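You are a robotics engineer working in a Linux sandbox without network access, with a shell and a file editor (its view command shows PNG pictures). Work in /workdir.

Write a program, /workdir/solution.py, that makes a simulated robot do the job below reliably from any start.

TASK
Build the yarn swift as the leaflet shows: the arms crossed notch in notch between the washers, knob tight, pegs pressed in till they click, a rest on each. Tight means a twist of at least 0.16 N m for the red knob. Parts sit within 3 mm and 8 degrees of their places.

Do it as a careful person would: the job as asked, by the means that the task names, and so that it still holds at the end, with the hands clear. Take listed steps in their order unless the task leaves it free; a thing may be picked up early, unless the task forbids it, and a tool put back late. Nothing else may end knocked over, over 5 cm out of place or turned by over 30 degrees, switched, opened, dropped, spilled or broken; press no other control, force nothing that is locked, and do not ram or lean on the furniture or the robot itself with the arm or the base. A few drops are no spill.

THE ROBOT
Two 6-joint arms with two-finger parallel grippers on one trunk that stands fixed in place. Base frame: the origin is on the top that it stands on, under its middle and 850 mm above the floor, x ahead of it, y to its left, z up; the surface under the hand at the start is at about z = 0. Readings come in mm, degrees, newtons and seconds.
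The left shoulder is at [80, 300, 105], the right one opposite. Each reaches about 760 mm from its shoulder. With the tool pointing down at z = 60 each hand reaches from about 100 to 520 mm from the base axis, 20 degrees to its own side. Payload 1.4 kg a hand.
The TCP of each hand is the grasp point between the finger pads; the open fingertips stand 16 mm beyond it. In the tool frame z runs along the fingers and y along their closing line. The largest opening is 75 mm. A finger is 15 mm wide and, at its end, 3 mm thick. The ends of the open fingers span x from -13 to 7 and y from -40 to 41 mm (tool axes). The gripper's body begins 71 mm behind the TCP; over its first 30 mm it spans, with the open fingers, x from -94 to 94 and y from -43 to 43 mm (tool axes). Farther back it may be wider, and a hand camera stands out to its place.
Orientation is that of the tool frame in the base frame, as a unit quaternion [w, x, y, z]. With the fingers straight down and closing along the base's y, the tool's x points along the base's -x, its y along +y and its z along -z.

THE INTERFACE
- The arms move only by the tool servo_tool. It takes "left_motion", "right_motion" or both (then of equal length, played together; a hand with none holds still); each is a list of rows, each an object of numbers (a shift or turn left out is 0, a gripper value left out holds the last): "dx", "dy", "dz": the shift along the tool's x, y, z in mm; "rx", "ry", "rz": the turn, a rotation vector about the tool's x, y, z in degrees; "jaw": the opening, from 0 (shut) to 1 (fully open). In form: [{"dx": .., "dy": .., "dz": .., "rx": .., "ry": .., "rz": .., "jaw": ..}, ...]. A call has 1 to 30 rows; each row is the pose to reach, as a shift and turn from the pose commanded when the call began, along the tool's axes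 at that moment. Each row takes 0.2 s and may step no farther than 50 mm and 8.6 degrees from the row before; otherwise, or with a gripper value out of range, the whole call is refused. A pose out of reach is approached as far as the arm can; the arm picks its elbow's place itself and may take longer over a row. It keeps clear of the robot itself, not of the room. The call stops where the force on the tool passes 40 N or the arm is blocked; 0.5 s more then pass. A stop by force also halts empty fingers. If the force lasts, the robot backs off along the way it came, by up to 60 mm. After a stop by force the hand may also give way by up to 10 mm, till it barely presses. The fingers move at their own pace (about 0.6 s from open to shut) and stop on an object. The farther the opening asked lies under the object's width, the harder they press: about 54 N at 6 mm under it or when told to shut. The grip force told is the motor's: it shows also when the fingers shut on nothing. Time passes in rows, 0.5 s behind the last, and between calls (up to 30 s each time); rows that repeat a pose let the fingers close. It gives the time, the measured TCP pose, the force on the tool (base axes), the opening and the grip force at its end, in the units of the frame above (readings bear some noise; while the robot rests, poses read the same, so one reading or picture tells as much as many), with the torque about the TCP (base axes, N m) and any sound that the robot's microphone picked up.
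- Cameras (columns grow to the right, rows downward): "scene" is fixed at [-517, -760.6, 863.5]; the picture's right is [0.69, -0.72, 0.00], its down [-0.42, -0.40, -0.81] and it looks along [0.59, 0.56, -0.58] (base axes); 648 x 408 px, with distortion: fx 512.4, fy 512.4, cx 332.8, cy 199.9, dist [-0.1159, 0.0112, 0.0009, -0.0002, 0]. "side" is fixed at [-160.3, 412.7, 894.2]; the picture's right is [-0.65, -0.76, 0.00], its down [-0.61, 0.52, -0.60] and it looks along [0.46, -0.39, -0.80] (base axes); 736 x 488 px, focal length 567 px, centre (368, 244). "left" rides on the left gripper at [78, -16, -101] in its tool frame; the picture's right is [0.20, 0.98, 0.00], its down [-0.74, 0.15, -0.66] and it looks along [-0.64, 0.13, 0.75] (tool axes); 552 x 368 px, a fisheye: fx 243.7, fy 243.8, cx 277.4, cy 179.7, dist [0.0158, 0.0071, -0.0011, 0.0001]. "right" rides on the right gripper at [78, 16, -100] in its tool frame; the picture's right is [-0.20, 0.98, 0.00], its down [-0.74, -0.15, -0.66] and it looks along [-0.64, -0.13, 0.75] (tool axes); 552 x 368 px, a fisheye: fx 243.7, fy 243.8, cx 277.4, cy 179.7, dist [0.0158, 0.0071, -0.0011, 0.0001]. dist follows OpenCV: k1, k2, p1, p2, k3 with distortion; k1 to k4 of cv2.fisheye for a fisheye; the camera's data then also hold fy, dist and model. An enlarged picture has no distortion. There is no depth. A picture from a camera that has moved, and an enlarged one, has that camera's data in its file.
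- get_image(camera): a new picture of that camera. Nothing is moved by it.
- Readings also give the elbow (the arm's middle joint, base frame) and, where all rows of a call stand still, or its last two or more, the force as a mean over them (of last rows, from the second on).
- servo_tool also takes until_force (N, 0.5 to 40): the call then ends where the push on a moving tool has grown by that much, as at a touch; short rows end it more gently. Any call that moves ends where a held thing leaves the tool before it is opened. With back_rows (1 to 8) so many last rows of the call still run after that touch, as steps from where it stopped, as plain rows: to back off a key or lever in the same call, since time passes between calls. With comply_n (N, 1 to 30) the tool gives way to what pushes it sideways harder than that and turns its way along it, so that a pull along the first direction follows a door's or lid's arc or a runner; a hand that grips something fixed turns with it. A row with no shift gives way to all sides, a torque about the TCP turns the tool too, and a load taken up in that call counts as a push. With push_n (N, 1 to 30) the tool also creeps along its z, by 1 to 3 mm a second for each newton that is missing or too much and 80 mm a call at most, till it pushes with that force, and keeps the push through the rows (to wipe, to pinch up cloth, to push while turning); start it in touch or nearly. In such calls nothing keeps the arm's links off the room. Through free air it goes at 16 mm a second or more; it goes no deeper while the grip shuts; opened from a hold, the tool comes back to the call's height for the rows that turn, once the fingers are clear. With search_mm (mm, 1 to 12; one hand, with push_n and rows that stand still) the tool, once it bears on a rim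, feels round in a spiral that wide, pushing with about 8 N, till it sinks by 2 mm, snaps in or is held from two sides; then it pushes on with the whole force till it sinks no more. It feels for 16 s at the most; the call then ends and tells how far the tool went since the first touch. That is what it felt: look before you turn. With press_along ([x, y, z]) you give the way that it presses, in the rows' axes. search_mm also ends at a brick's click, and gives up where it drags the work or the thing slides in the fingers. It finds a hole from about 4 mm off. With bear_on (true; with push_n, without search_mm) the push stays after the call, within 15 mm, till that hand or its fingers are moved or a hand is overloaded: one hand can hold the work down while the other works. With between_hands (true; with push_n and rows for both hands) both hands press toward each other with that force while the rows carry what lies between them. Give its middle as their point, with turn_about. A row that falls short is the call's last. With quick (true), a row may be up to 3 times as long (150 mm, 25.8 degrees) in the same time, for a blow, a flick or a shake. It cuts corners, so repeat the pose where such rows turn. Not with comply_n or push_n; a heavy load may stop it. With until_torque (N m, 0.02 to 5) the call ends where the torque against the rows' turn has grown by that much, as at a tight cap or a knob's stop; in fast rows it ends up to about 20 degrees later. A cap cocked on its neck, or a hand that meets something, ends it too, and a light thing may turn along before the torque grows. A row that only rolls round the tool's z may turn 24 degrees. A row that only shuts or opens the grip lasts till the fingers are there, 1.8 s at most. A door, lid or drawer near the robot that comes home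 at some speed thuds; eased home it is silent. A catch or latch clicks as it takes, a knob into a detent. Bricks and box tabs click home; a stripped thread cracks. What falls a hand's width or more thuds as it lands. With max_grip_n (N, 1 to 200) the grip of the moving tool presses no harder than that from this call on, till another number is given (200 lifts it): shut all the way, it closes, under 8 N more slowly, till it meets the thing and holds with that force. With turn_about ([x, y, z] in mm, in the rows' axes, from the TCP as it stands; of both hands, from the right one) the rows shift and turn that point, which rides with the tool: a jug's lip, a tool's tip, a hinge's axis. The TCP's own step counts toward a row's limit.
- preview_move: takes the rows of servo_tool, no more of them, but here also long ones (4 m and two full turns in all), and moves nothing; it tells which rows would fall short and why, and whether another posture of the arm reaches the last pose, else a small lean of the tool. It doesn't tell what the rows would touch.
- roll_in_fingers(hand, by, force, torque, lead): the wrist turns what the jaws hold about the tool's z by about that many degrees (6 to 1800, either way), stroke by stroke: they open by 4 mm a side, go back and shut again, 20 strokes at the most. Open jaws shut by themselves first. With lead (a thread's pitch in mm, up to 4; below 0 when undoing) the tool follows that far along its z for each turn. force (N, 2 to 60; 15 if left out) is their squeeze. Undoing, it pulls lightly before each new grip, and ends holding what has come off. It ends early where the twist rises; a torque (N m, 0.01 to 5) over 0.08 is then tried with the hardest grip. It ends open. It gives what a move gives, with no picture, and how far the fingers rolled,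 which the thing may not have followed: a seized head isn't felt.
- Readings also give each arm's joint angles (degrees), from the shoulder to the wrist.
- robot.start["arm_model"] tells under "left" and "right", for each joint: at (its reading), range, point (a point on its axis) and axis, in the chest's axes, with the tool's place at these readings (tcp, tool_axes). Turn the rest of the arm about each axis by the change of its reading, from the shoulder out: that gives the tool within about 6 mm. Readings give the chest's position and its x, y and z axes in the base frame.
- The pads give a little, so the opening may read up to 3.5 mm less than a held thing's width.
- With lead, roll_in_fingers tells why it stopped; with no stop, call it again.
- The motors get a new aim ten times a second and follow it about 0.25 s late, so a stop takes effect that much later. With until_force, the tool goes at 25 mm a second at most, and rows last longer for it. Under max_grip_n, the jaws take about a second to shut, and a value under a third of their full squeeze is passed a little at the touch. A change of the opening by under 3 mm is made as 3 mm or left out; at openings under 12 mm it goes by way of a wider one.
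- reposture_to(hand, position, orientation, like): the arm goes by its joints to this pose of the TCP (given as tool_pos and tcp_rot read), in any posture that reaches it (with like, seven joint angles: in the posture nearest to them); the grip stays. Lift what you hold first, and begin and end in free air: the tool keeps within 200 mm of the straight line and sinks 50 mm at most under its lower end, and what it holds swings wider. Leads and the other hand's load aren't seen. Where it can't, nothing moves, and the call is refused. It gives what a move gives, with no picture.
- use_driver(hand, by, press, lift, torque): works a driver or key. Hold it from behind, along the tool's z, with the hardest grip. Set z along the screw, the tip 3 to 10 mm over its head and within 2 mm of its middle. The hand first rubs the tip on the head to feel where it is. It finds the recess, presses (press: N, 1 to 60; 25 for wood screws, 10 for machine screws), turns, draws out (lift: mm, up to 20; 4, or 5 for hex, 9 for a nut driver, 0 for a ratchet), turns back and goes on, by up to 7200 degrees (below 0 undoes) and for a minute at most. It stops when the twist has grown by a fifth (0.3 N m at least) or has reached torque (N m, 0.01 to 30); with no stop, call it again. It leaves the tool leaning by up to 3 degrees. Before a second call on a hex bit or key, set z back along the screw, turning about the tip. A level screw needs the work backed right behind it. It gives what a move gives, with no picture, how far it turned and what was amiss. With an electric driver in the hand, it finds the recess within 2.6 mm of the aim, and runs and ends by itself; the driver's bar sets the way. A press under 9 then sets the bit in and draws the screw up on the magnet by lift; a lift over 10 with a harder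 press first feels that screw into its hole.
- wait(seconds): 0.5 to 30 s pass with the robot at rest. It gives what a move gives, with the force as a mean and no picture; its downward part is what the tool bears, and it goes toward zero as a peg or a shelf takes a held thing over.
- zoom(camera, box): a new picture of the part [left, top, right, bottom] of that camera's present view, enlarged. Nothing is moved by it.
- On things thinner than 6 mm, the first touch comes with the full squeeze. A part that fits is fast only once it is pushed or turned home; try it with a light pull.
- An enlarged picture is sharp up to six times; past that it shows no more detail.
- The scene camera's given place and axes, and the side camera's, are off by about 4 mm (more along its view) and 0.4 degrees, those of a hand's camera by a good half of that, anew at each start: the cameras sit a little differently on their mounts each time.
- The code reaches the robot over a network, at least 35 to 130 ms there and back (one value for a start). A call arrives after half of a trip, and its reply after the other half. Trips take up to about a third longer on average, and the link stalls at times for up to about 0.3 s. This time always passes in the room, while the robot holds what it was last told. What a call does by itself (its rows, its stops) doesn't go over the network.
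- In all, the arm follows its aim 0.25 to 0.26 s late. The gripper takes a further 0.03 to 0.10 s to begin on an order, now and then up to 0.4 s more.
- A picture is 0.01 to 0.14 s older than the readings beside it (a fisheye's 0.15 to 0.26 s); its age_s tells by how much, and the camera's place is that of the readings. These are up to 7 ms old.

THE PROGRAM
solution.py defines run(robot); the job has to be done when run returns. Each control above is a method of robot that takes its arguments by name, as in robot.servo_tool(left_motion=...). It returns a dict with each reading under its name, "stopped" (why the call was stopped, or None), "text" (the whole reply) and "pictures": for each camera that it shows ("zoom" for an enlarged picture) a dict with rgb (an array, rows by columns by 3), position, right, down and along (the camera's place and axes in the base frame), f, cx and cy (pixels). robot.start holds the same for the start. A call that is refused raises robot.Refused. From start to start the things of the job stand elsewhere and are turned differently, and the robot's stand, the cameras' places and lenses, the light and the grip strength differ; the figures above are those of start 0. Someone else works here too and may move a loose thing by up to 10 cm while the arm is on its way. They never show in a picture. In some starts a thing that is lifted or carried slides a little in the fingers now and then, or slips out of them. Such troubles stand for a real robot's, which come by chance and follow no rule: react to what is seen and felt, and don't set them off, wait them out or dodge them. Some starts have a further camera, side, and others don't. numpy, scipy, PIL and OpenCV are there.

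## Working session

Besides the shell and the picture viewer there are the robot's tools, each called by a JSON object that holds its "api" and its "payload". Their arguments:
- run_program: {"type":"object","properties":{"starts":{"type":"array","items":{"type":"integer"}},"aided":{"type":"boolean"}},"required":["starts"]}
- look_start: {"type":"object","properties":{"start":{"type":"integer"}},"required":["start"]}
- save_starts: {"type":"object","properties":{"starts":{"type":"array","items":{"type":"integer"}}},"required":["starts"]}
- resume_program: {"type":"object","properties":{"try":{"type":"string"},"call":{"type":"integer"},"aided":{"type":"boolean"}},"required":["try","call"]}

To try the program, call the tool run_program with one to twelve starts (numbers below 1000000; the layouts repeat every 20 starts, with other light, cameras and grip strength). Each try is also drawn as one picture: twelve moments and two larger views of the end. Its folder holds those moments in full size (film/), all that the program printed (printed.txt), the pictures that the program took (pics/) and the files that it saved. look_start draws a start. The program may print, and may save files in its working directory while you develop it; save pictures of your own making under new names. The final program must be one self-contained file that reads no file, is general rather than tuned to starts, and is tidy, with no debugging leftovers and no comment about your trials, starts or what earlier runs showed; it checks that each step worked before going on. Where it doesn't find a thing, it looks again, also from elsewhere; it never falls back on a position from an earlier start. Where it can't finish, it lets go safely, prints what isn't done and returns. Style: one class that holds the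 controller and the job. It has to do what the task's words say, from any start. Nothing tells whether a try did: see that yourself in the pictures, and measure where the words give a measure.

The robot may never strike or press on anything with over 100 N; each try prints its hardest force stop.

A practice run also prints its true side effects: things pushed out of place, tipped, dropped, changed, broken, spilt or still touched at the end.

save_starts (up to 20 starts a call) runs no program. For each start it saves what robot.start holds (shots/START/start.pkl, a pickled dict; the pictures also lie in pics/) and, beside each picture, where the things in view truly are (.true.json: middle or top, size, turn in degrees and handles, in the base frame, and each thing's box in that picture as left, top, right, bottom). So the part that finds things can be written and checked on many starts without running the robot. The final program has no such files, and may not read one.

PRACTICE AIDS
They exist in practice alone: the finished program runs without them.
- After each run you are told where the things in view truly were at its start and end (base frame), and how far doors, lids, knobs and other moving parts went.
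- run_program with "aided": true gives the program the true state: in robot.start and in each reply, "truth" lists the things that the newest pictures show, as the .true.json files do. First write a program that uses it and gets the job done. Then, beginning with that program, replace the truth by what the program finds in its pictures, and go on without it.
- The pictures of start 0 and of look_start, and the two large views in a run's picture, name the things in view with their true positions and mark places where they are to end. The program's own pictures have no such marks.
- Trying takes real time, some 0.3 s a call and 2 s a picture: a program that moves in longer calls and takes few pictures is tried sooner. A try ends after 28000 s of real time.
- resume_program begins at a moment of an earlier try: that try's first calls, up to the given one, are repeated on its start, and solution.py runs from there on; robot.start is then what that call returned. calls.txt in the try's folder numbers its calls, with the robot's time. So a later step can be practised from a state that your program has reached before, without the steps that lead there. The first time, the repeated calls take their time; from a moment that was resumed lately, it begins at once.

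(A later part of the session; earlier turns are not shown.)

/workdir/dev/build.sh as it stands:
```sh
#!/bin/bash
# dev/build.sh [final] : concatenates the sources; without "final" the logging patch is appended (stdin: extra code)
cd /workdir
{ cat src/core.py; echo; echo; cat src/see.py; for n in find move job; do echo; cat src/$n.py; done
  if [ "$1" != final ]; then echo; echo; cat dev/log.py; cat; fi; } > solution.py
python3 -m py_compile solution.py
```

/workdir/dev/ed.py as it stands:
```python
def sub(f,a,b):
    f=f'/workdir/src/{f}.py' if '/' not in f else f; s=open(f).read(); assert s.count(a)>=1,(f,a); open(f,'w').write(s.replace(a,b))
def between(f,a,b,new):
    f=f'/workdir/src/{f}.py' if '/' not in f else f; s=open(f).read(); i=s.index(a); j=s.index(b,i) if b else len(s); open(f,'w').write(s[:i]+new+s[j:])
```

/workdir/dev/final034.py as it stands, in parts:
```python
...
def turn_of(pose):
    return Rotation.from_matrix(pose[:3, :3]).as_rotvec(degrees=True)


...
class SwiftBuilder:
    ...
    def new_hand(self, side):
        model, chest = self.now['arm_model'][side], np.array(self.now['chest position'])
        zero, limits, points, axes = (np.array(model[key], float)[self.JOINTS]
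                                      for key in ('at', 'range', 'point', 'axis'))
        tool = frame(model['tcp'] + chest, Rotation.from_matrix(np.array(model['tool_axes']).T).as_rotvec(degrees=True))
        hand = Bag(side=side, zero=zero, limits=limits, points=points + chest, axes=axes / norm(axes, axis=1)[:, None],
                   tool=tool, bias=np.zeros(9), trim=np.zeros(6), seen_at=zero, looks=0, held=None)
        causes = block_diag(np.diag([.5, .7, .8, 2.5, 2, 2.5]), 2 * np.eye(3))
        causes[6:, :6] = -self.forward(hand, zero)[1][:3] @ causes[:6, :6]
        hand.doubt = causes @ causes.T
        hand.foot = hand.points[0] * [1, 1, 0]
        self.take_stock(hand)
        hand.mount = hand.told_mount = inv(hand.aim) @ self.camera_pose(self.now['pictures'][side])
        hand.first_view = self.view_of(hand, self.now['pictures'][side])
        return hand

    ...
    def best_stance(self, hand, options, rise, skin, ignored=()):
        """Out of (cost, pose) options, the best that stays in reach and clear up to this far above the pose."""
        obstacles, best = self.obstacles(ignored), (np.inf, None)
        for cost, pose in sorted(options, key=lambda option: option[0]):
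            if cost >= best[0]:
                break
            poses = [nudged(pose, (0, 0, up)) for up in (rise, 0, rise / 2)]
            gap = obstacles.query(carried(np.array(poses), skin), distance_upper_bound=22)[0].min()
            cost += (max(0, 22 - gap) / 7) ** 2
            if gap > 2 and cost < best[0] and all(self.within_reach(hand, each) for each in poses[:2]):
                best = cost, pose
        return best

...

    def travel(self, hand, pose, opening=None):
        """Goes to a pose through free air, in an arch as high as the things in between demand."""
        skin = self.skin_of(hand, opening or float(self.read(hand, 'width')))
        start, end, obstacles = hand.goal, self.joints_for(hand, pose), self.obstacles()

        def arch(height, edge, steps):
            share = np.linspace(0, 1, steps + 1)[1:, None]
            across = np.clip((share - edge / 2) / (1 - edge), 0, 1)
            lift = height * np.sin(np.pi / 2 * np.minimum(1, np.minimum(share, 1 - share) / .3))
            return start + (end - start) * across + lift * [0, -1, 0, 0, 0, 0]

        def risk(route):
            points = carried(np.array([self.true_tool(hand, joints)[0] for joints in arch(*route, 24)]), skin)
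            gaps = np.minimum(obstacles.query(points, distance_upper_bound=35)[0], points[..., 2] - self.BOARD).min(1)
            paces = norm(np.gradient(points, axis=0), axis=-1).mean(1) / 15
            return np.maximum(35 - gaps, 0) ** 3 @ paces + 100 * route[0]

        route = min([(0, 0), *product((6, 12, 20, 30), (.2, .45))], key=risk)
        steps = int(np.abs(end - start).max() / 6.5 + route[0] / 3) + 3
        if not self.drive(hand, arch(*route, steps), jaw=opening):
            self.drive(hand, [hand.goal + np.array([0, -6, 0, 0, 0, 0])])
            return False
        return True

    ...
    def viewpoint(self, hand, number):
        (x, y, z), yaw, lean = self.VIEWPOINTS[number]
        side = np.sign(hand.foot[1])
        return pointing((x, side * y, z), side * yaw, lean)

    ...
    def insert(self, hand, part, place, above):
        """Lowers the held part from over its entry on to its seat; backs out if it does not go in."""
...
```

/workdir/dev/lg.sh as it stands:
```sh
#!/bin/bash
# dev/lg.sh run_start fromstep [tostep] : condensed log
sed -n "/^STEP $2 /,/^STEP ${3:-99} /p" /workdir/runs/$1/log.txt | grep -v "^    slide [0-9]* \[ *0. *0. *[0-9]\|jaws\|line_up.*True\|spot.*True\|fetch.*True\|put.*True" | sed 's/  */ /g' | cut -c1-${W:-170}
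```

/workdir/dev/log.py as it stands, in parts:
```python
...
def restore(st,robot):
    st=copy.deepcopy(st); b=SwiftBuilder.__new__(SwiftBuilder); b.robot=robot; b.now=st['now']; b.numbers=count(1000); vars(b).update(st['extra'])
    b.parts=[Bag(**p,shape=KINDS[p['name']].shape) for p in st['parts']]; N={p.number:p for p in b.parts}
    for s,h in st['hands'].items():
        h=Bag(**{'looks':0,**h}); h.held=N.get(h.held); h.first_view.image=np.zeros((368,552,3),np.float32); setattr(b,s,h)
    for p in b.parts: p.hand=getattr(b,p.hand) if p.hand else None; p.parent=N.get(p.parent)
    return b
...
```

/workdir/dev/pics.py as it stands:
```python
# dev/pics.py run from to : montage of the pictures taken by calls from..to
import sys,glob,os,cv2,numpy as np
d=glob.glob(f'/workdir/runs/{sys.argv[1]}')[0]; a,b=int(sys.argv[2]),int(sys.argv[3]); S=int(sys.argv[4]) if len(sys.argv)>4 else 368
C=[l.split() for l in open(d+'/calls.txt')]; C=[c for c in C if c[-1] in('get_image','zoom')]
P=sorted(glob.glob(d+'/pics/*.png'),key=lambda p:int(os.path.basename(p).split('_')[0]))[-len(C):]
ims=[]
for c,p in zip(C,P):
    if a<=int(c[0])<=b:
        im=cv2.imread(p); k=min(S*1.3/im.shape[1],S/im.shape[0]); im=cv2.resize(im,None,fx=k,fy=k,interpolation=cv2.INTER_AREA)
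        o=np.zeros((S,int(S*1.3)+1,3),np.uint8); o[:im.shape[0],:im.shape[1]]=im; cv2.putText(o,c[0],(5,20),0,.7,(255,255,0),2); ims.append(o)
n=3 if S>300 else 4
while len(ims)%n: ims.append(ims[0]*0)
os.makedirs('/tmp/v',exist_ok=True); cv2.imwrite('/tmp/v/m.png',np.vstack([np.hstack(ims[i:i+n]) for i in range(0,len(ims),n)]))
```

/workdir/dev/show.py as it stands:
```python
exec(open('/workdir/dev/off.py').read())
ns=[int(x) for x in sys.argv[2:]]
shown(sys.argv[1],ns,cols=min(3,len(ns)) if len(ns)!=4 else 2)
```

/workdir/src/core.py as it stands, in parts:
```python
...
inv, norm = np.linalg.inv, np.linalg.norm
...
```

{"api": "resume_program", "payload": {"try": "035_start95", "call": 28, "aided": true}}

```text
start 95: the program ran to its end; ended at 42 s after 0 calls; force stops 0; side effects: none; picture: runs/037_start95/film.png
truly, at the start (base frame, mm): swift base middle [283.0, -34.0, 50.0], turned 1.0 degrees; dark swift arm middle [320.0, 285.0, 17.0], turned -90.0 degrees; nylon washer middle [231.0, 332.0, 13.0], turned -5.0 degrees; yarn rest middle [262.0, -226.0, 16.0], turned -89.0 degrees; yarn rest middle [263.0, -290.0, 16.0], turned -89.0 degrees; pale swift arm middle [395.0, 285.0, 17.0], turned -90.0 degrees; nylon washer middle [235.0, 285.0, 13.0], turned -90.0 degrees; yarn rest middle [264.0, -354.0, 16.0], turned -89.0 degrees; yarn rest middle [265.0, -418.0, 16.0], turned -89.0 degrees; swift peg middle [342.0, -225.0, 67.0], turned -89.0 degrees; swift peg middle [343.0, -289.0, 67.0], turned -89.0 degrees; swift peg middle [344.0, -353.0, 67.0], turned -89.0 degrees; swift peg middle [345.0, -417.0, 67.0], turned -89.0 degrees; red knob middle [235.0, 195.0, 20.0], turned -90.0 degrees; peg board middle [304.0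, -322.0, 14.0], turned -89.0 degrees; arm board middle [305.0, 285.0, 4.0], turned -90.0 degrees
truly, at the end (base frame, mm): swift base middle [375.0, -62.0, 50.0], turned 2.0 degrees; dark swift arm middle [320.0, 285.0, 17.0], turned -90.0 degrees; nylon washer middle [231.0, 332.0, 13.0], turned -4.0 degrees; yarn rest middle [262.0, -226.0, 16.0], turned -89.0 degrees; yarn rest middle [263.0, -290.0, 16.0], turned -89.0 degrees; pale swift arm middle [395.0, 285.0, 17.0], turned -90.0 degrees; nylon washer middle [236.0, 285.0, 13.0], turned -90.0 degrees; yarn rest middle [264.0, -354.0, 16.0], turned -89.0 degrees; yarn rest middle [265.0, -418.0, 16.0], turned -89.0 degrees; swift peg middle [342.0, -225.0, 67.0], turned -89.0 degrees; swift peg middle [343.0, -289.0, 67.0], turned -89.0 degrees; swift peg middle [344.0, -353.0, 67.0], turned -89.0 degrees; swift peg middle [345.0, -417.0, 67.0], turned -89.0 degrees; red knob middle [235.0, 195.0, 20.0], turned -90.0 degrees; arm board middle [305.0, 285.0, 4.0], turned -90.0 degrees; peg board middle [304.0, -322.0, 14.0], turned -89.0 degrees
truly, parts that move: label printer power switch turns from -7 (shut) to 7 (open) degrees: -7 at the start, -7 to -7 on the way, -7 at the end
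None
t: 42.1
left_tool_pos: [219.1, 304.5, 71.6]
left_tcp_rot: [0.125, 0.232, 0.963, -0.053]
left_force: [1.4, 1.2, 2.2]
left_ft_torque: [-0.03, 0.07, -0.06]
left_width: 49.7
left_grasp_force: 0.0
left_joint angles: [-4.2, -28.3, 0.0, 136.9, 59.4, 79.9, -30.2]
left_elbow: [-44.9, 292.0, 337.0]
left hand out of reach, approached as far as the arm can: row 7 (row 7: the arm would meet the robot's body; short by 2.0 mm and 4.0 degrees)
right_tool_pos: [228.8, -301.5, 165.9]
right_tcp_rot: [-0.002, -0.001, 1.0, 0.0]
right_force: [1.7, 0.6, 0.9]
right_ft_torque: [0.08, 0.0, -0.06]
right_width: 75.0
right_grasp_force: 0.2
right_joint angles: [-0.4, -12.0, 0.0, 106.0, 86.2, 90.0, -0.5]
right_elbow: [25.0, -300.0, 363.1]
left joints allow a turn about the tool's z of: [90.0, 0.0]
chest position: [0.0, -0.0, 105.1]
chest axes: [[1.0, 0.0, 0.0], [0.0, 1.0, 0.0], [0.0, 0.0, 1.0]]
```

{"api": "resume_program", "payload": {"try": "035_start95", "call": 24, "aided": true}}

```text
start 95: the program ran to its end; ended at 36 s after 0 calls; force stops 0; side effects: sw washer1 is still touched; picture: runs/038_start95/film.png
truly, at the start (base frame, mm): swift base middle [283.0, -34.0, 50.0], turned 1.0 degrees; dark swift arm middle [320.0, 285.0, 17.0], turned -90.0 degrees; nylon washer middle [231.0, 332.0, 13.0], turned -5.0 degrees; yarn rest middle [262.0, -226.0, 16.0], turned -89.0 degrees; yarn rest middle [263.0, -290.0, 16.0], turned -89.0 degrees; pale swift arm middle [395.0, 285.0, 17.0], turned -90.0 degrees; nylon washer middle [235.0, 285.0, 13.0], turned -90.0 degrees; yarn rest middle [264.0, -354.0, 16.0], turned -89.0 degrees; yarn rest middle [265.0, -418.0, 16.0], turned -89.0 degrees; swift peg middle [342.0, -225.0, 67.0], turned -89.0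 degrees; swift peg middle [343.0, -289.0, 67.0], turned -89.0 degrees; swift peg middle [344.0, -353.0, 67.0], turned -89.0 degrees; swift peg middle [345.0, -417.0, 67.0], turned -89.0 degrees; red knob middle [235.0, 195.0, 20.0], turned -90.0 degrees; peg board middle [304.0, -322.0, 14.0], turned -89.0 degrees; arm board middle [305.0, 285.0, 4.0], turned -90.0 degrees
truly, at the end (base frame, mm): swift base middle [375.0, -62.0, 50.0], turned 2.0 degrees; dark swift arm middle [320.0, 285.0, 17.0], turned -90.0 degrees; nylon washer middle [231.0, 332.0, 13.0], turned -4.0 degrees; yarn rest middle [262.0, -226.0, 16.0], turned -89.0 degrees; yarn rest middle [263.0, -290.0, 16.0], turned -89.0 degrees; pale swift arm middle [395.0, 285.0, 17.0], turned -90.0 degrees; nylon washer middle [236.0, 285.0, 27.0], turned -90.0 degrees; yarn rest middle [264.0, -354.0, 16.0], turned -89.0 degrees; yarn rest middle [265.0, -418.0, 16.0], turned -89.0 degrees; swift peg middle [342.0, -225.0, 67.0], turned -89.0 degrees; swift peg middle [343.0, -289.0, 67.0], turned -89.0 degrees; swift peg middle [344.0, -353.0, 67.0], turned -89.0 degrees; swift peg middle [345.0, -417.0, 67.0], turned -89.0 degrees; red knob middle [235.0, 195.0, 20.0], turned -90.0 degrees; arm board middle [305.0, 285.0, 4.0], turned -90.0 degrees; peg board middle [304.0, -322.0, 14.0], turned -89.0 degrees
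truly, parts that move: label printer power switch turns from -7 (shut) to 7 (open) degrees: -7 at the start, -7 to -7 on the way, -7 at the end
None
t: 36.1
left_tool_pos: [236.2, 285.4, 38.4]
left_tcp_rot: [0.182, 0.504, 0.835, -0.125]
left_force: [-0.9, -2.0, -3.3]
left_ft_torque: [0.03, -0.02, 0.03]
left_width: 30.6
left_grasp_force: 27.0
left_joint angles: [-5.2, -24.4, 0.0, 143.0, 52.5, 66.1, -65.6]
left_elbow: [-28.9, 292.0, 345.0]
right_tool_pos: [229.1, -301.4, 166.1]
right_tcp_rot: [-0.001, -0.002, 1.0, 0.0]
right_force: [1.9, 0.7, 1.2]
right_ft_torque: [0.08, 0.0, -0.06]
right_width: 75.0
right_grasp_force: 0.2
right_joint angles: [-0.4, -12.0, 0.0, 105.9, 86.2, 90.0, -0.5]
right_elbow: [25.0, -300.0, 363.1]
left joints allow a turn about the tool's z of: [50.0, -50.0]
chest position: [0.0, -0.0, 105.1]
chest axes: [[1.0, 0.0, 0.0], [0.0, 1.0, 0.0], [0.0, 0.0, 1.0]]
```

```bash
cd /workdir && python3 - <<'E'
for s in (94,99):
    C=[l.split() for l in open(f'runs/035_start{s}/calls.txt')]
    print(s,' '.join((c[0]+('F' if c[-1]=='get_image' else 'z')) for c in C if c[-1] in('get_image','zoom') and 310<int(c[0])<530))
E
python3 dev/pics.py 035_start94 345 400 250
```

```text
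94 312z 314z 317z 324F 326F 333F 335F 337z 343F 347z 353z 355F 367F 374F 377F 384F 387F 389z 392z 398F 402z 404z 407z 410z 413z 416F 420z 424z 427z 434F 436F 443F 445F 447F 449z 452z 458F 471F 478F 480F 482z 488F 491z 493z 496z 499F 503z 505z 508z 515F 517F 521z 523z 529F
99 316F 319F 327F 330F 332F 334z 337z 343F 346z 349z 352F 356z 361z 366z 372z 375z 381F 383F 390F 392F 395z 401F 407z 413z 419z 425z 431z 450F 453F 460F 462F 469F 471F 473z 477z 483F 487z 491z 494z 501F 503F 510F 512F 514F 516z 522z 528F
```

View /tmp/v/m.png

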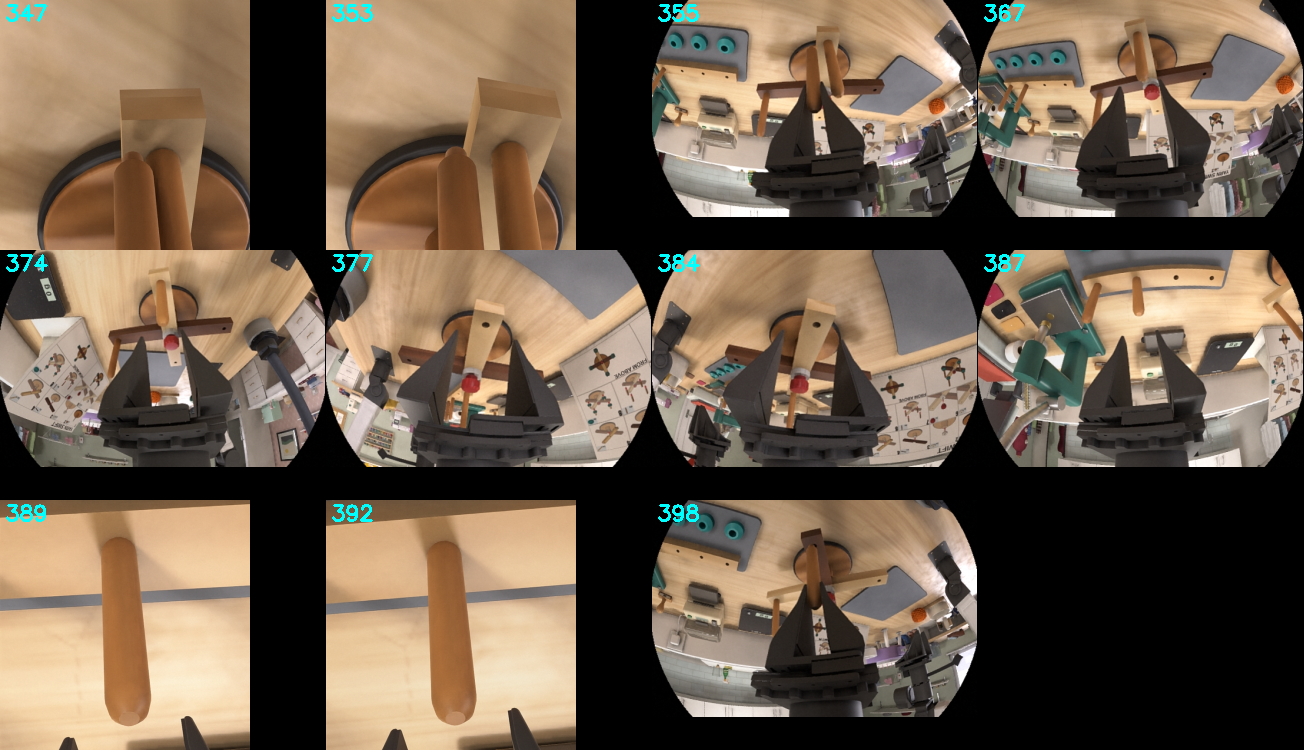

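```bash
cd /workdir && python3 dev/pics.py 035_start94 316 344 368
```

```text
(no output)
```

View /tmp/v/m.png

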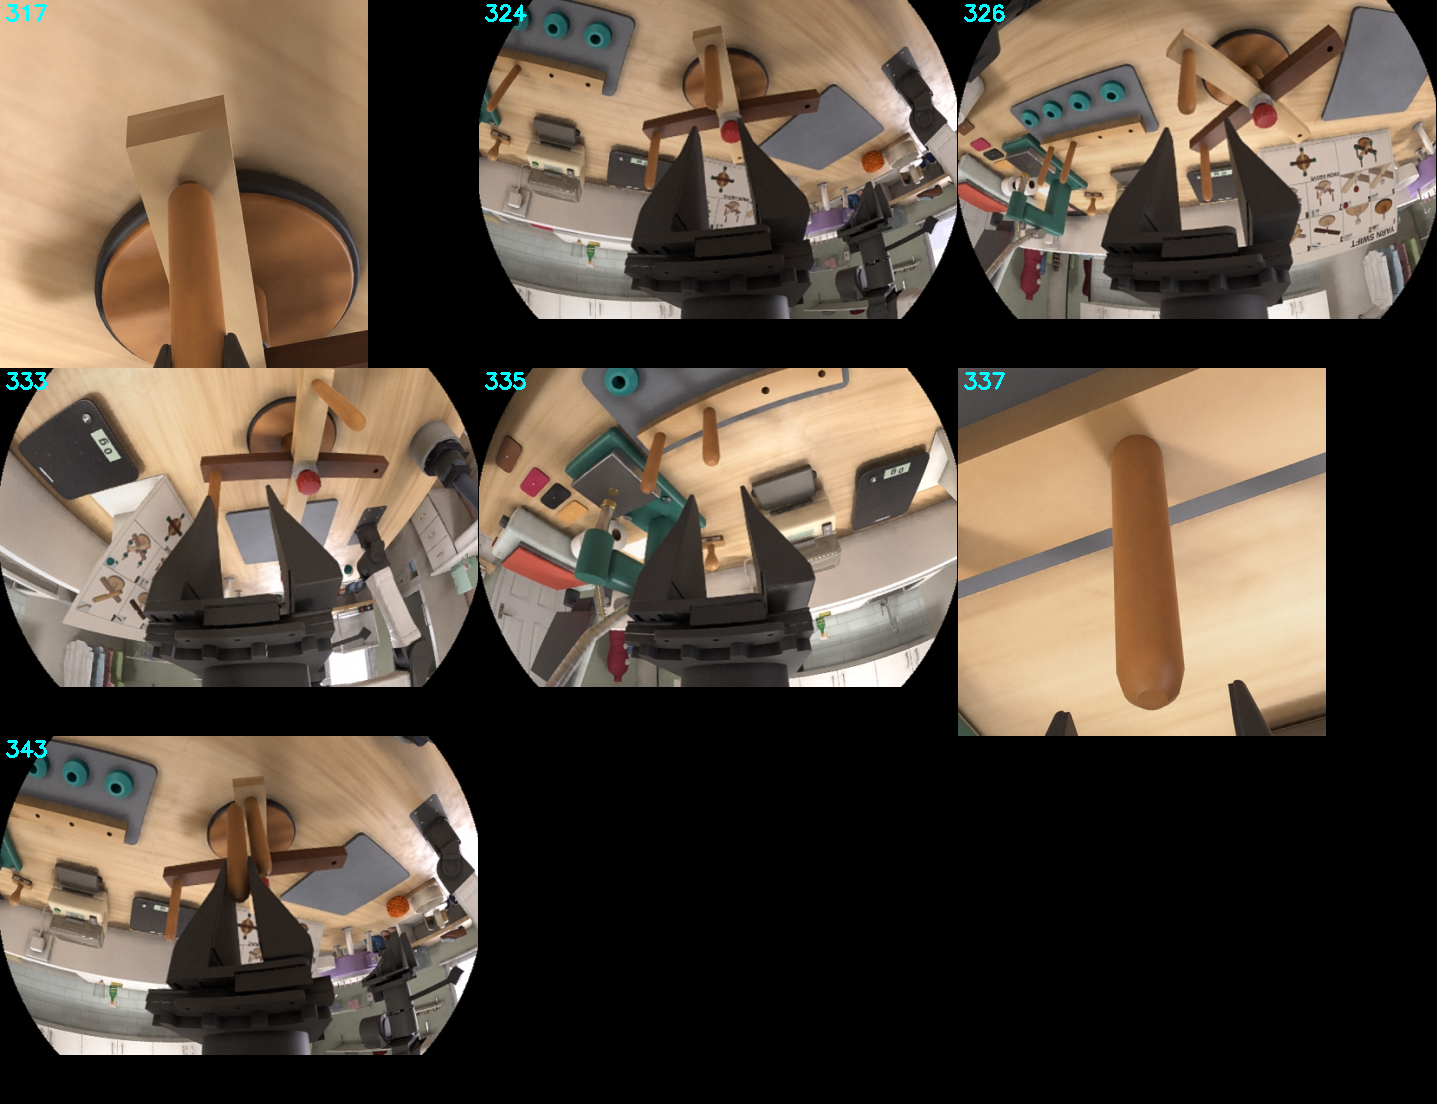

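```bash
cd /workdir && cat > solution.py <<'E'
def run(robot):
    s = robot.start
    print({k: s[k] for k in ('right_tool_pos', 'right_width', 'right_joint angles', 'right_force')})
    robot.get_image(camera='right')
E
python3 dev/pics.py 035_start99 380 455 250; cp /tmp/v/m.png /tmp/v/m99.png
```

```text
(no output)
```

{"api": "resume_program", "payload": {"try": "035_start94", "call": 329, "aided": true}}

```text
start 94: the program ran to its end; ended at 641 s after 1 calls; force stops 0; side effects: none; picture: runs/039_start94/film.png
truly, at the start (base frame, mm): swift base middle [285.0, -20.0, 50.0], turned 0.0 degrees; dark swift arm middle [320.0, 285.0, 17.0], turned -90.0 degrees; nylon washer middle [242.0, 358.0, 13.0], turned -37.0 degrees; yarn rest middle [266.0, -227.0, 16.0], turned -91.0 degrees; yarn rest middle [264.0, -291.0, 16.0], turned -91.0 degrees; pale swift arm middle [395.0, 285.0, 17.0], turned -90.0 degrees; nylon washer middle [235.0, 285.0, 13.0], turned -90.0 degrees; yarn rest middle [263.0, -355.0, 16.0], turned -91.0 degrees; yarn rest middle [261.0, -419.0, 16.0], turned -91.0 degrees; swift peg middle [345.0, -229.0, 67.0], turned -91.0 degrees; swift peg middle [344.0, -292.0, 67.0], turned -91.0 degrees; swift peg middle [343.0, -356.0, 67.0], turned -91.0 degrees; swift peg middle [341.0, -420.0, 67.0], turned -91.0 degrees; red knob middle [224.0, 208.0, 20.0], turned -107.0 degrees; arm board middle [305.0, 285.0, 4.0], turned -90.0 degrees; peg board middle [303.0, -324.0, 14.0], turned -91.0 degrees
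truly, at the end (base frame, mm): swift base middle [285.0, -20.0, 50.0], turned 0.0 degrees; dark swift arm middle [285.0, -20.0, 68.0], turned -48.0 degrees; nylon washer middle [285.0, -20.0, 81.0], turned -79.0 degrees; yarn rest middle [266.0, -227.0, 16.0], turned -91.0 degrees; yarn rest middle [264.0, -291.0, 16.0], turned -91.0 degrees; pale swift arm middle [285.0, -20.0, 68.0], turned 41.0 degrees; nylon washer middle [285.0, -20.0, 55.0], turned -133.0 degrees; yarn rest middle [263.0, -355.0, 16.0], turned -91.0 degrees; yarn rest middle [261.0, -419.0, 16.0], turned -91.0 degrees; swift peg middle [199.0, -96.0, 115.0], turned -61.0 degrees; swift peg middle [361.0, -105.0, 116.0], turned 40.0 degrees; swift peg middle [343.0, -356.0, 67.0], turned -91.0 degrees; swift peg middle [341.0, -420.0, 67.0], turned -91.0 degrees; red knob middle [285.0, -20.0, 98.0], turned -154.0 degrees; arm board middle [305.0, 285.0, 4.0], turned -90.0 degrees; ball of yarn middle [280.0, 530.0, 30.0], turned 90.0 degrees
truly, parts that move: eyelet press ram slides from 0 (shut) to 22 (open) mm: -0 at the start, -0 to -0 on the way, -0 at the end; work table second drawer slides from 0 (shut) to 296 (open) mm: 0 at the start, 0 to 0 on the way, 0 at the end
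{'right_tool_pos': [192.3, -76.5, 149.3], 'right_width': 18.6, 'right_joint angles': [59.8, -9.7, 0.0, 107.2, 68.8, 102.9, 55.6], 'right_force': [0.2, 3.8, 2.2]}
```

View /tmp/v/m99.png

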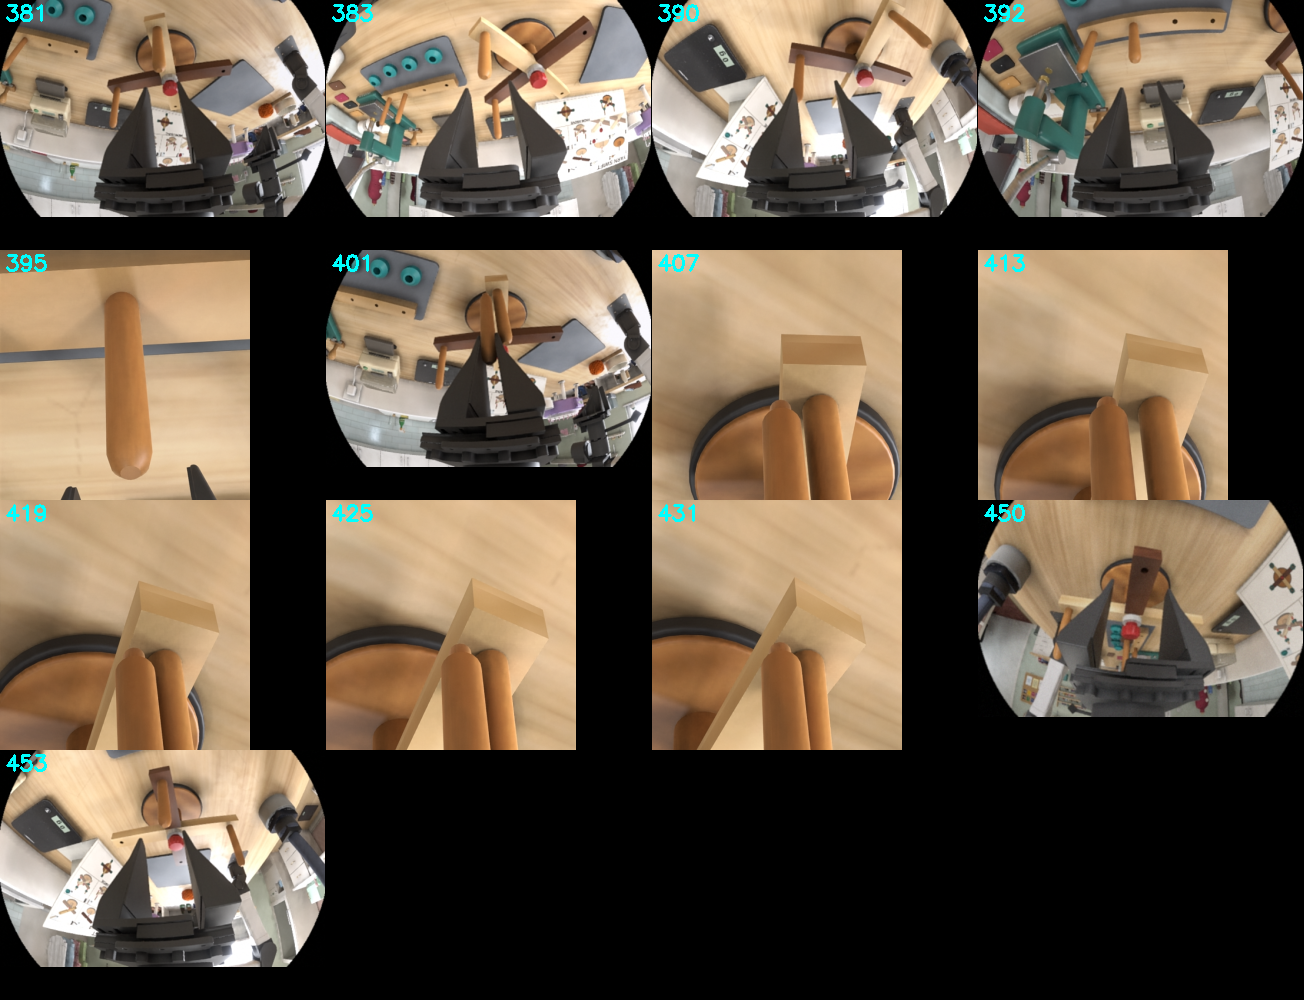

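```bash
cd /workdir
cp dev/final034.py solution.py; ls runs/039_start94/pics | tail -3; cp $(ls runs/039_start94/pics/*right.png | tail -1) /tmp/v/a.png; python3 -c "
import cv2; im=cv2.imread('/tmp/v/a.png'); cv2.imwrite('/tmp/v/m.png',cv2.resize(im[:260,120:440],None,fx=2.5,fy=2.5,interpolation=cv2.INTER_CUBIC))"
```

```text
378_right.json
378_right.png
```

View /tmp/v/m.png

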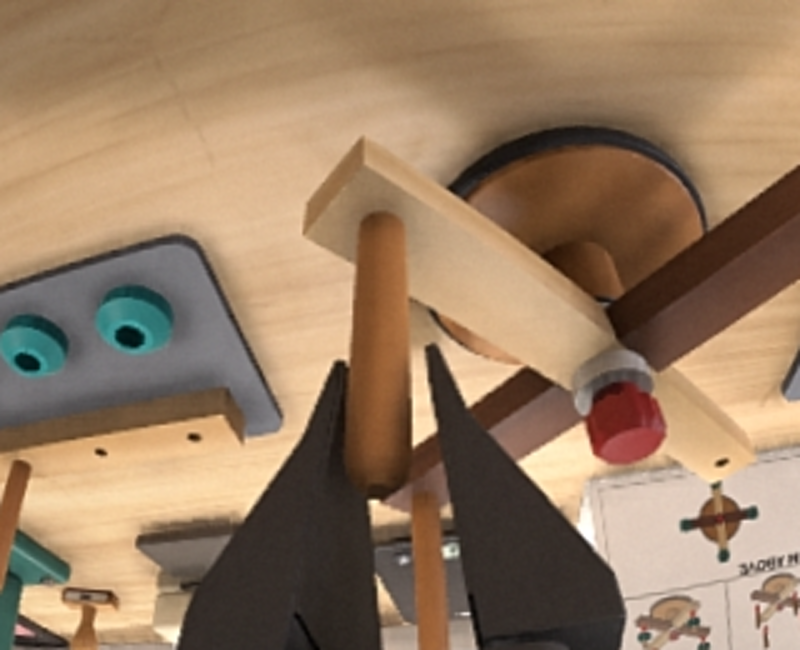

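```bash
cd /workdir && python3 - <<'E'
import sys; sys.path.insert(0,'dev')
from ed import *
sub('move','''    def travel(self, hand, pose, opening=None):
        """Goes to a pose through free air, in an arch as high as the things in between demand."""
''','''    def travel(self, hand, pose, opening=None):
        """Goes to a pose, by way of the parking place if need be. A pose that is not reached is shunned from then on."""
        if self.arch_to(hand, pose, opening) or self.arch_to(hand, self.viewpoint(hand, 0)) and self.arch_to(hand, pose):
            return True
        hand.shunned.append(pose)
        return False

    def arch_to(self, hand, pose, opening=None):
        """Goes to a pose through free air, in an arch as high as the things in between demand."""
''')
sub('move','''            cost += (max(0, 22 - gap) / 7) ** 2
''','''            cost += (max(0, 22 - gap) / 7) ** 2 + 8 * sum(
                norm((pose - bad)[:2, 3]) < 45 and norm(turn_of(pose @ inv(bad))) < 20 for bad in hand.shunned)
''')
sub('see','looks=0, held=None)','looks=0, held=None, shunned=[])')
sub('/workdir/dev/log.py',"h=Bag(**{'looks':0,**h})","h=Bag(**{'looks':0,'shunned':[],**h})")
E
echo 'STOP[0]=10' | dev/build.sh; awk 'length>125{print FILENAME": "FNR": "length}' src/*.py
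```

```text
(no output)
```

{"api": "run_program", "payload": {"starts": [94,99], "aided": true}}

```text
start 94: the program ran to its end; ended at 956 s after 467 calls; force stops 0; side effects: none; picture: runs/040_start94/film.png
truly, at the start (base frame, mm): swift base middle [285.0, -20.0, 50.0], turned 0.0 degrees; dark swift arm middle [320.0, 285.0, 17.0], turned -90.0 degrees; nylon washer middle [242.0, 358.0, 13.0], turned -37.0 degrees; yarn rest middle [266.0, -227.0, 16.0], turned -91.0 degrees; yarn rest middle [264.0, -291.0, 16.0], turned -91.0 degrees; pale swift arm middle [395.0, 285.0, 17.0], turned -90.0 degrees; nylon washer middle [235.0, 285.0, 13.0], turned -90.0 degrees; yarn rest middle [263.0, -355.0, 16.0], turned -91.0 degrees; yarn rest middle [261.0, -419.0, 16.0], turned -91.0 degrees; swift peg middle [345.0, -229.0, 67.0], turned -91.0 degrees; swift peg middle [344.0, -292.0, 67.0], turned -91.0 degrees; swift peg middle [343.0, -356.0, 67.0], turned -91.0 degrees; swift peg middle [341.0, -420.0, 67.0], turned -91.0 degrees; red knob middle [224.0, 208.0, 20.0], turned -107.0 degrees; arm board middle [305.0, 285.0, 4.0], turned -90.0 degrees; peg board middle [303.0, -324.0, 14.0], turned -91.0 degrees
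truly, at the end (base frame, mm): swift base middle [285.0, -20.0, 50.0], turned 0.0 degrees; dark swift arm middle [286.0, -20.0, 68.0], turned -36.0 degrees; nylon washer middle [285.0, -20.0, 82.0], turned -60.0 degrees; yarn rest middle [266.0, -227.0, 16.0], turned -91.0 degrees; yarn rest middle [264.0, -291.0, 16.0], turned -91.0 degrees; pale swift arm middle [285.0, -20.0, 68.0], turned 54.0 degrees; nylon washer middle [285.0, -20.0, 55.0], turned 74.0 degrees; yarn rest middle [263.0, -355.0, 16.0], turned -91.0 degrees; yarn rest middle [261.0, -419.0, 16.0], turned -91.0 degrees; swift peg middle [218.0, -112.0, 116.0], turned -52.0 degrees; swift peg middle [376.0, -86.0, 116.0], turned 55.0 degrees; swift peg middle [194.0, 46.0, 116.0], turned -115.0 degrees; swift peg middle [352.0, 71.0, 116.0], turned 166.0 degrees; red knob middle [285.0, -20.0, 98.0], turned -158.0 degrees; arm board middle [305.0, 285.0, 4.0], turned -90.0 degrees; ball of yarn middle [280.0, 530.0, 30.0], turned 90.0 degrees
truly, parts that move: eyelet press ram slides from 0 (shut) to 22 (open) mm: -0 at the start, -0 to -0 on the way, -0 at the end; work table second drawer slides from 0 (shut) to 296 (open) mm: 0 at the start, 0 to 0 on the way, 0 at the end; eyelet press lever turns from 0 (shut) to 50 (open) degrees: -0 at the start, -0 to -0 on the way, -0 at the end
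calls 467 steps 11 real 2136

start 99: the program ran to its end; ended at 998 s after 482 calls; force stops 0; side effects: none; picture: runs/040_start99/film.png
truly, at the start (base frame, mm): swift base middle [282.0, -33.0, 50.0], turned 0.0 degrees; dark swift arm middle [320.0, 285.0, 17.0], turned -90.0 degrees; nylon washer middle [243.0, 394.0, 13.0], turned -113.0 degrees; yarn rest middle [251.0, -226.0, 16.0], turned -90.0 degrees; yarn rest middle [251.0, -290.0, 16.0], turned -90.0 degrees; pale swift arm middle [395.0, 285.0, 17.0], turned -90.0 degrees; nylon washer middle [235.0, 285.0, 13.0], turned -90.0 degrees; yarn rest middle [250.0, -354.0, 16.0], turned -90.0 degrees; yarn rest middle [262.0, -428.0, 16.0], turned 52.0 degrees; swift peg middle [331.0, -227.0, 67.0], turned -90.0 degrees; swift peg middle [331.0, -291.0, 67.0], turned -90.0 degrees; swift peg middle [330.0, -355.0, 67.0], turned -90.0 degrees; swift peg middle [330.0, -419.0, 67.0], turned -90.0 degrees; red knob middle [238.0, 184.0, 20.0], turned 108.0 degrees; arm board middle [305.0, 285.0, 4.0], turned -90.0 degrees; peg board middle [291.0, -323.0, 14.0], turned -90.0 degrees
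truly, at the end (base frame, mm): swift base middle [282.0, -33.0, 50.0], turned 0.0 degrees; dark swift arm middle [282.0, -33.0, 68.0], turned 144.0 degrees; nylon washer middle [281.0, -33.0, 81.0], turned 40.0 degrees; yarn rest middle [251.0, -227.0, 16.0], turned -90.0 degrees; yarn rest middle [251.0, -291.0, 16.0], turned -90.0 degrees; pale swift arm middle [281.0, -33.0, 68.0], turned -126.0 degrees; nylon washer middle [281.0, -32.0, 55.0], turned -70.0 degrees; yarn rest middle [251.0, -355.0, 16.0], turned -90.0 degrees; yarn rest middle [263.0, -429.0, 16.0], turned 52.0 degrees; swift peg middle [348.0, 57.0, 117.0], turned 126.0 degrees; swift peg middle [192.0, 34.0, 116.0], turned -133.0 degrees; swift peg middle [373.0, -100.0, 116.0], turned 63.0 degrees; swift peg middle [213.0, -125.0, 115.0], turned -14.0 degrees; red knob middle [282.0, -33.0, 98.0], turned 70.0 degrees; arm board middle [305.0, 285.0, 4.0], turned -90.0 degrees; ball of yarn middle [280.0, 530.0, 30.0], turned 90.0 degrees
truly, parts that move: eyelet press ram slides from 0 (shut) to 22 (open) mm: -0 at the start, -0 to -0 on the way, -0 at the end; work table second drawer slides from 0 (shut) to 296 (open) mm: 0 at the start, 0 to 0 on the way, 0 at the end; eyelet press lever turns from 0 (shut) to 50 (open) degrees: -0 at the start, -0 to -0 on the way, -0 at the end
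calls 482 steps 12 real 2187
```

```bash
cd /workdir && cp dev/final034.py solution.py; python3 dev/sum.py 040; for s in 94 99; do echo == $s; grep -n "swing [0-9]* -\?[369]0 \|find_cross\|turn_cross" runs/040_start$s/log.txt | sed 's/  */ /g' | cut -c1-130; done
```

```text
start94 |0was wig 60s |1dar wig wig wig insert76F wig wig wig insert97F wig 173s |2pal wig wig wig 86s |3was 45s |4kno 43s |5tig fin 190s |6peg T-30 out. insert327F IN. @16 90s |7peg T-90 IN. @16 92s |8peg T-90 IN. @16 74s |9peg T-90 IN. @16 89s |10res tw 0.33,0.31,0.35,0.33
start99 |0was wig 64s |1dar wig wig wig 89s |2pal wig wig wig 107s |3was 51s |4kno 47s |5tig 190s |6peg IN. @16 48s |7peg T60 out. insert345F IN. @16 123s |8peg T90 IN. @13 79s |9peg spot411F T90 spot425F fin fin put428F wig put 98s |10peg T60 IN. @16 86s |11res tw 0.26,0.29,0.35,0.42
== 94
359: find_cross 299
369: swing 305 -30 True [-0.5 -1.4 0.7] yaw 48 F [1.4 0.3 0.8] T [-0.02 0.06 0.06] w 35.0 0.0
374: turn_cross 308 True -30
427: swing 352 -90 True [0.3 0.5 4.3] yaw -131 F [-6.6 4.6 -1.9] T [ 0.01 -0.11 0.09] w 35.0 0.1
432: turn_cross 355 True -90
485: swing 394 -90 True [0.1 1.7 2.3] yaw -92 F [-6.5 1.9 -3.6] T [ 0.05 -0.07 0.05] w 19.0 0.0
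490: turn_cross 397 True -90
536: swing 431 -90 True [-0.4 0.7 2.6] yaw -90 F [-6.4 2. -4.2] T [-0.02 -0.09 0.04] w 19.0 0.1
541: turn_cross 434 True -90
== 99
345: swing 310 60 True [ 2.2 2.4 -0.3] yaw -45 F [-0.5 5.2 -1.6] T [-0.08 0. -0.06] w 34.7 0.0
350: turn_cross 313 True 60
415: swing 368 90 True [-0.5 0.4 3.8] yaw 90 F [-6.4 -1.8 -3.8] T [ 0.04 -0.07 -0.08] w 18.6 0.2
420: turn_cross 371 True 90
467: swing 408 90 True [ 0.1 -1.3 2.6] yaw 85 F [-5.7 -1.5 -3.7] T [-0.03 -0.08 -0.04] w 18.6 0.0
474: turn_cross 411 True 90
522: find_cross 428
547: swing 448 60 True [ 0.6 2. -1.7] yaw -35 F [-0.1 5.4 -3.5] T [-0.07 -0.03 -0.06] w 18.6 0.1
552: turn_cross 451 True 60
```

```bash
cd /workdir && W=175 dev/lg.sh 040_start99 9 10 | awk '!/track 428 F 10/ || c++<2' | head -48; python3 dev/show.py 040_start99 404 411 425 428
```

```text
STEP 9 peg call 402 left 5 t 813.0
 travel 403 right [ 187.5 -101.1 190.6] yaw -5 lean 15 True err [-0.1 -0.4 1.4]
 track 404 F 10 ^dar90/321y35.1(35) bas76/325[-3.2,-2.8,0.6] ^peg86/208
 settle 405 off 0.5 trim [-0.2 0. -0.4 0.2 -0. -0.1]
 slide 406 [ 0. 0. -38.] short 0.9 lat [ 0.5 -1. ] F [-0.1 4.2 2.6] T [-0.07 0.01 -0.04] w 37.8 0.1
 swing 408 90 True [ 0.1 -1.3 2.6] yaw 85 F [-5.7 -1.5 -3.7] T [-0.03 -0.08 -0.04] w 18.6 0.0
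 track 411 F 10 ^dar16/317y-55.3(86) bas17/271[-3.0,-3.4,0.6] ^peg24/202
 track 411 F 45 bas22/323[-3.0,-3.4,0.6]
 track 411 F 6 ^dar16/320y-55.3(86) bas13/272[-3.0,-3.4,0.6] ^peg26/208
 spot 411 False 
 turn_cross 411 True 90
 plan peg 1.1 right [ 326.5 -360.4 17. ] 15
 travel 412 right [ 325.9 -359.8 161.9] yaw -7 lean 15 True err [-0.1 -1.7 -0.6]
 track 413 F 10 peg9/217[-4.3,58.9,-0.5]
 track 413 F 45 peg30/218[-4.3,58.9,-0.5]
 track 413 F 10 peg77/228[-6.9,-4.4,-0.5]
 track 413 F 6 peg76/228[-6.1,-4.1,-0.5]
 travel 414 right [ 324.1 -422.6 161.9] yaw -20 lean 15 True err [ 0.3 -1.8 2.8]
 track 415 F 10 res100/41 peg86/218[-4.9,-5.3,-0.5]
 settle 416 off 0.3 trim [-0.2 0. -0.4 0.2 -0. -0.1]
 track 417 Z 4 peg82/223[-5.2,-4.1,-0.4]
 settle 418 off 0.7 trim [-0.2 0. -0.4 0.2 -0. -0.1]
 track 419 Z 4 peg79/223[-5.0,-4.3,-0.5]
 slide 420 [ 0. 0. -36.2] short 3.1 lat [-0.8 -1. ] F [1.6 0.1 2.1] T [ 0.02 0.08 -0.02] w 31.6 0.1
 travel 424 right [ 178.3 -105.3 178.7] yaw 35 lean 18 True err [-0.4 0.6 0.9]
 track 425 F 10 ^pal23/190y34.7(-4) bas37/359[-3.0,-3.4,0.6] *peg74/167[-4.5,1.9,2.8]
 track 425 F 45 bas37/355[-3.0,-3.4,0.6]
 track 425 F 10 bas27/358[-0.2,-9.4,0.5]
 track 425 F 6 ^pal24/191y34.7(-4) bas35/358[-3.0,-3.4,0.6] *peg74/167[-4.5,1.9,2.8]
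 spot 425 False 
 travel 426 right [ 230. -300. 168.] yaw -0 lean 0 True err [-3.2 -0.5 -1.5]
 travel 427 right [ 215. -140. 168.] yaw 48 lean 0 True err [-0.1 0.4 2.6]
 track 428 F 10 ^pal14/192y42.8(-4) bas50/168[-4.7,3.1,0.5] ^peg29/24 *peg74/164[-3.5,1.3,0.7]
 track 428 F 10 ^pal9/131y58.5(-4) ^dar13/193y-31.5(86) ^was91/48 bas58/213[-3.7,1.8,0.5] ^peg35/40 ^peg13/202
 find_cross 428
 track 428 F 4 ^dar76/211y85.4(86) bas69/234[-3.6,-0.4,0.5] ^peg76/170 *peg74/164[-3.3,0.5,-0.0]
 find_base 428 None 
 put 428 False 
 travel 429 right [ 324. -424. 154.5] yaw -19 lean 16 True err [-1.8 0.2 -1.1]
 settle 433 off 0.2 trim [-0.1 -0.2 -0.2 -0.2 -0.1 -0. ]
 slide 434 [ 0. -0. -6.] short 0.1 lat [ 0.1 -0.1] F [ 4.2 -0.6 2. ] T [-0.05 0.08 -0.06] w 12.7 58.1
 slide 435 [ 0. -0. -6.] short 4.1 lat [-0.3 0. ] F [ 3.7 -0.7 5.1] T [ 0.03 0.18 -0.07] w 12.7 58.2
 lower 435 False 
 wiggle 437 None 
 slide 438 [ 0. -0. -6.] short 0.3 lat [-1. 0.1] F [ 1.7 -2.5 3.4] T [0.07 0.08 0.05] w 12.7 58.3
 slide 439 [ 0. -0. -2.] short 0.6 lat [-0.6 0.5] F [ 0.5 -1.5 2.1] T [0.07 0.11 0.04] w 12.7 57.3
 lower 439 True 
 put_back 441 None 
```

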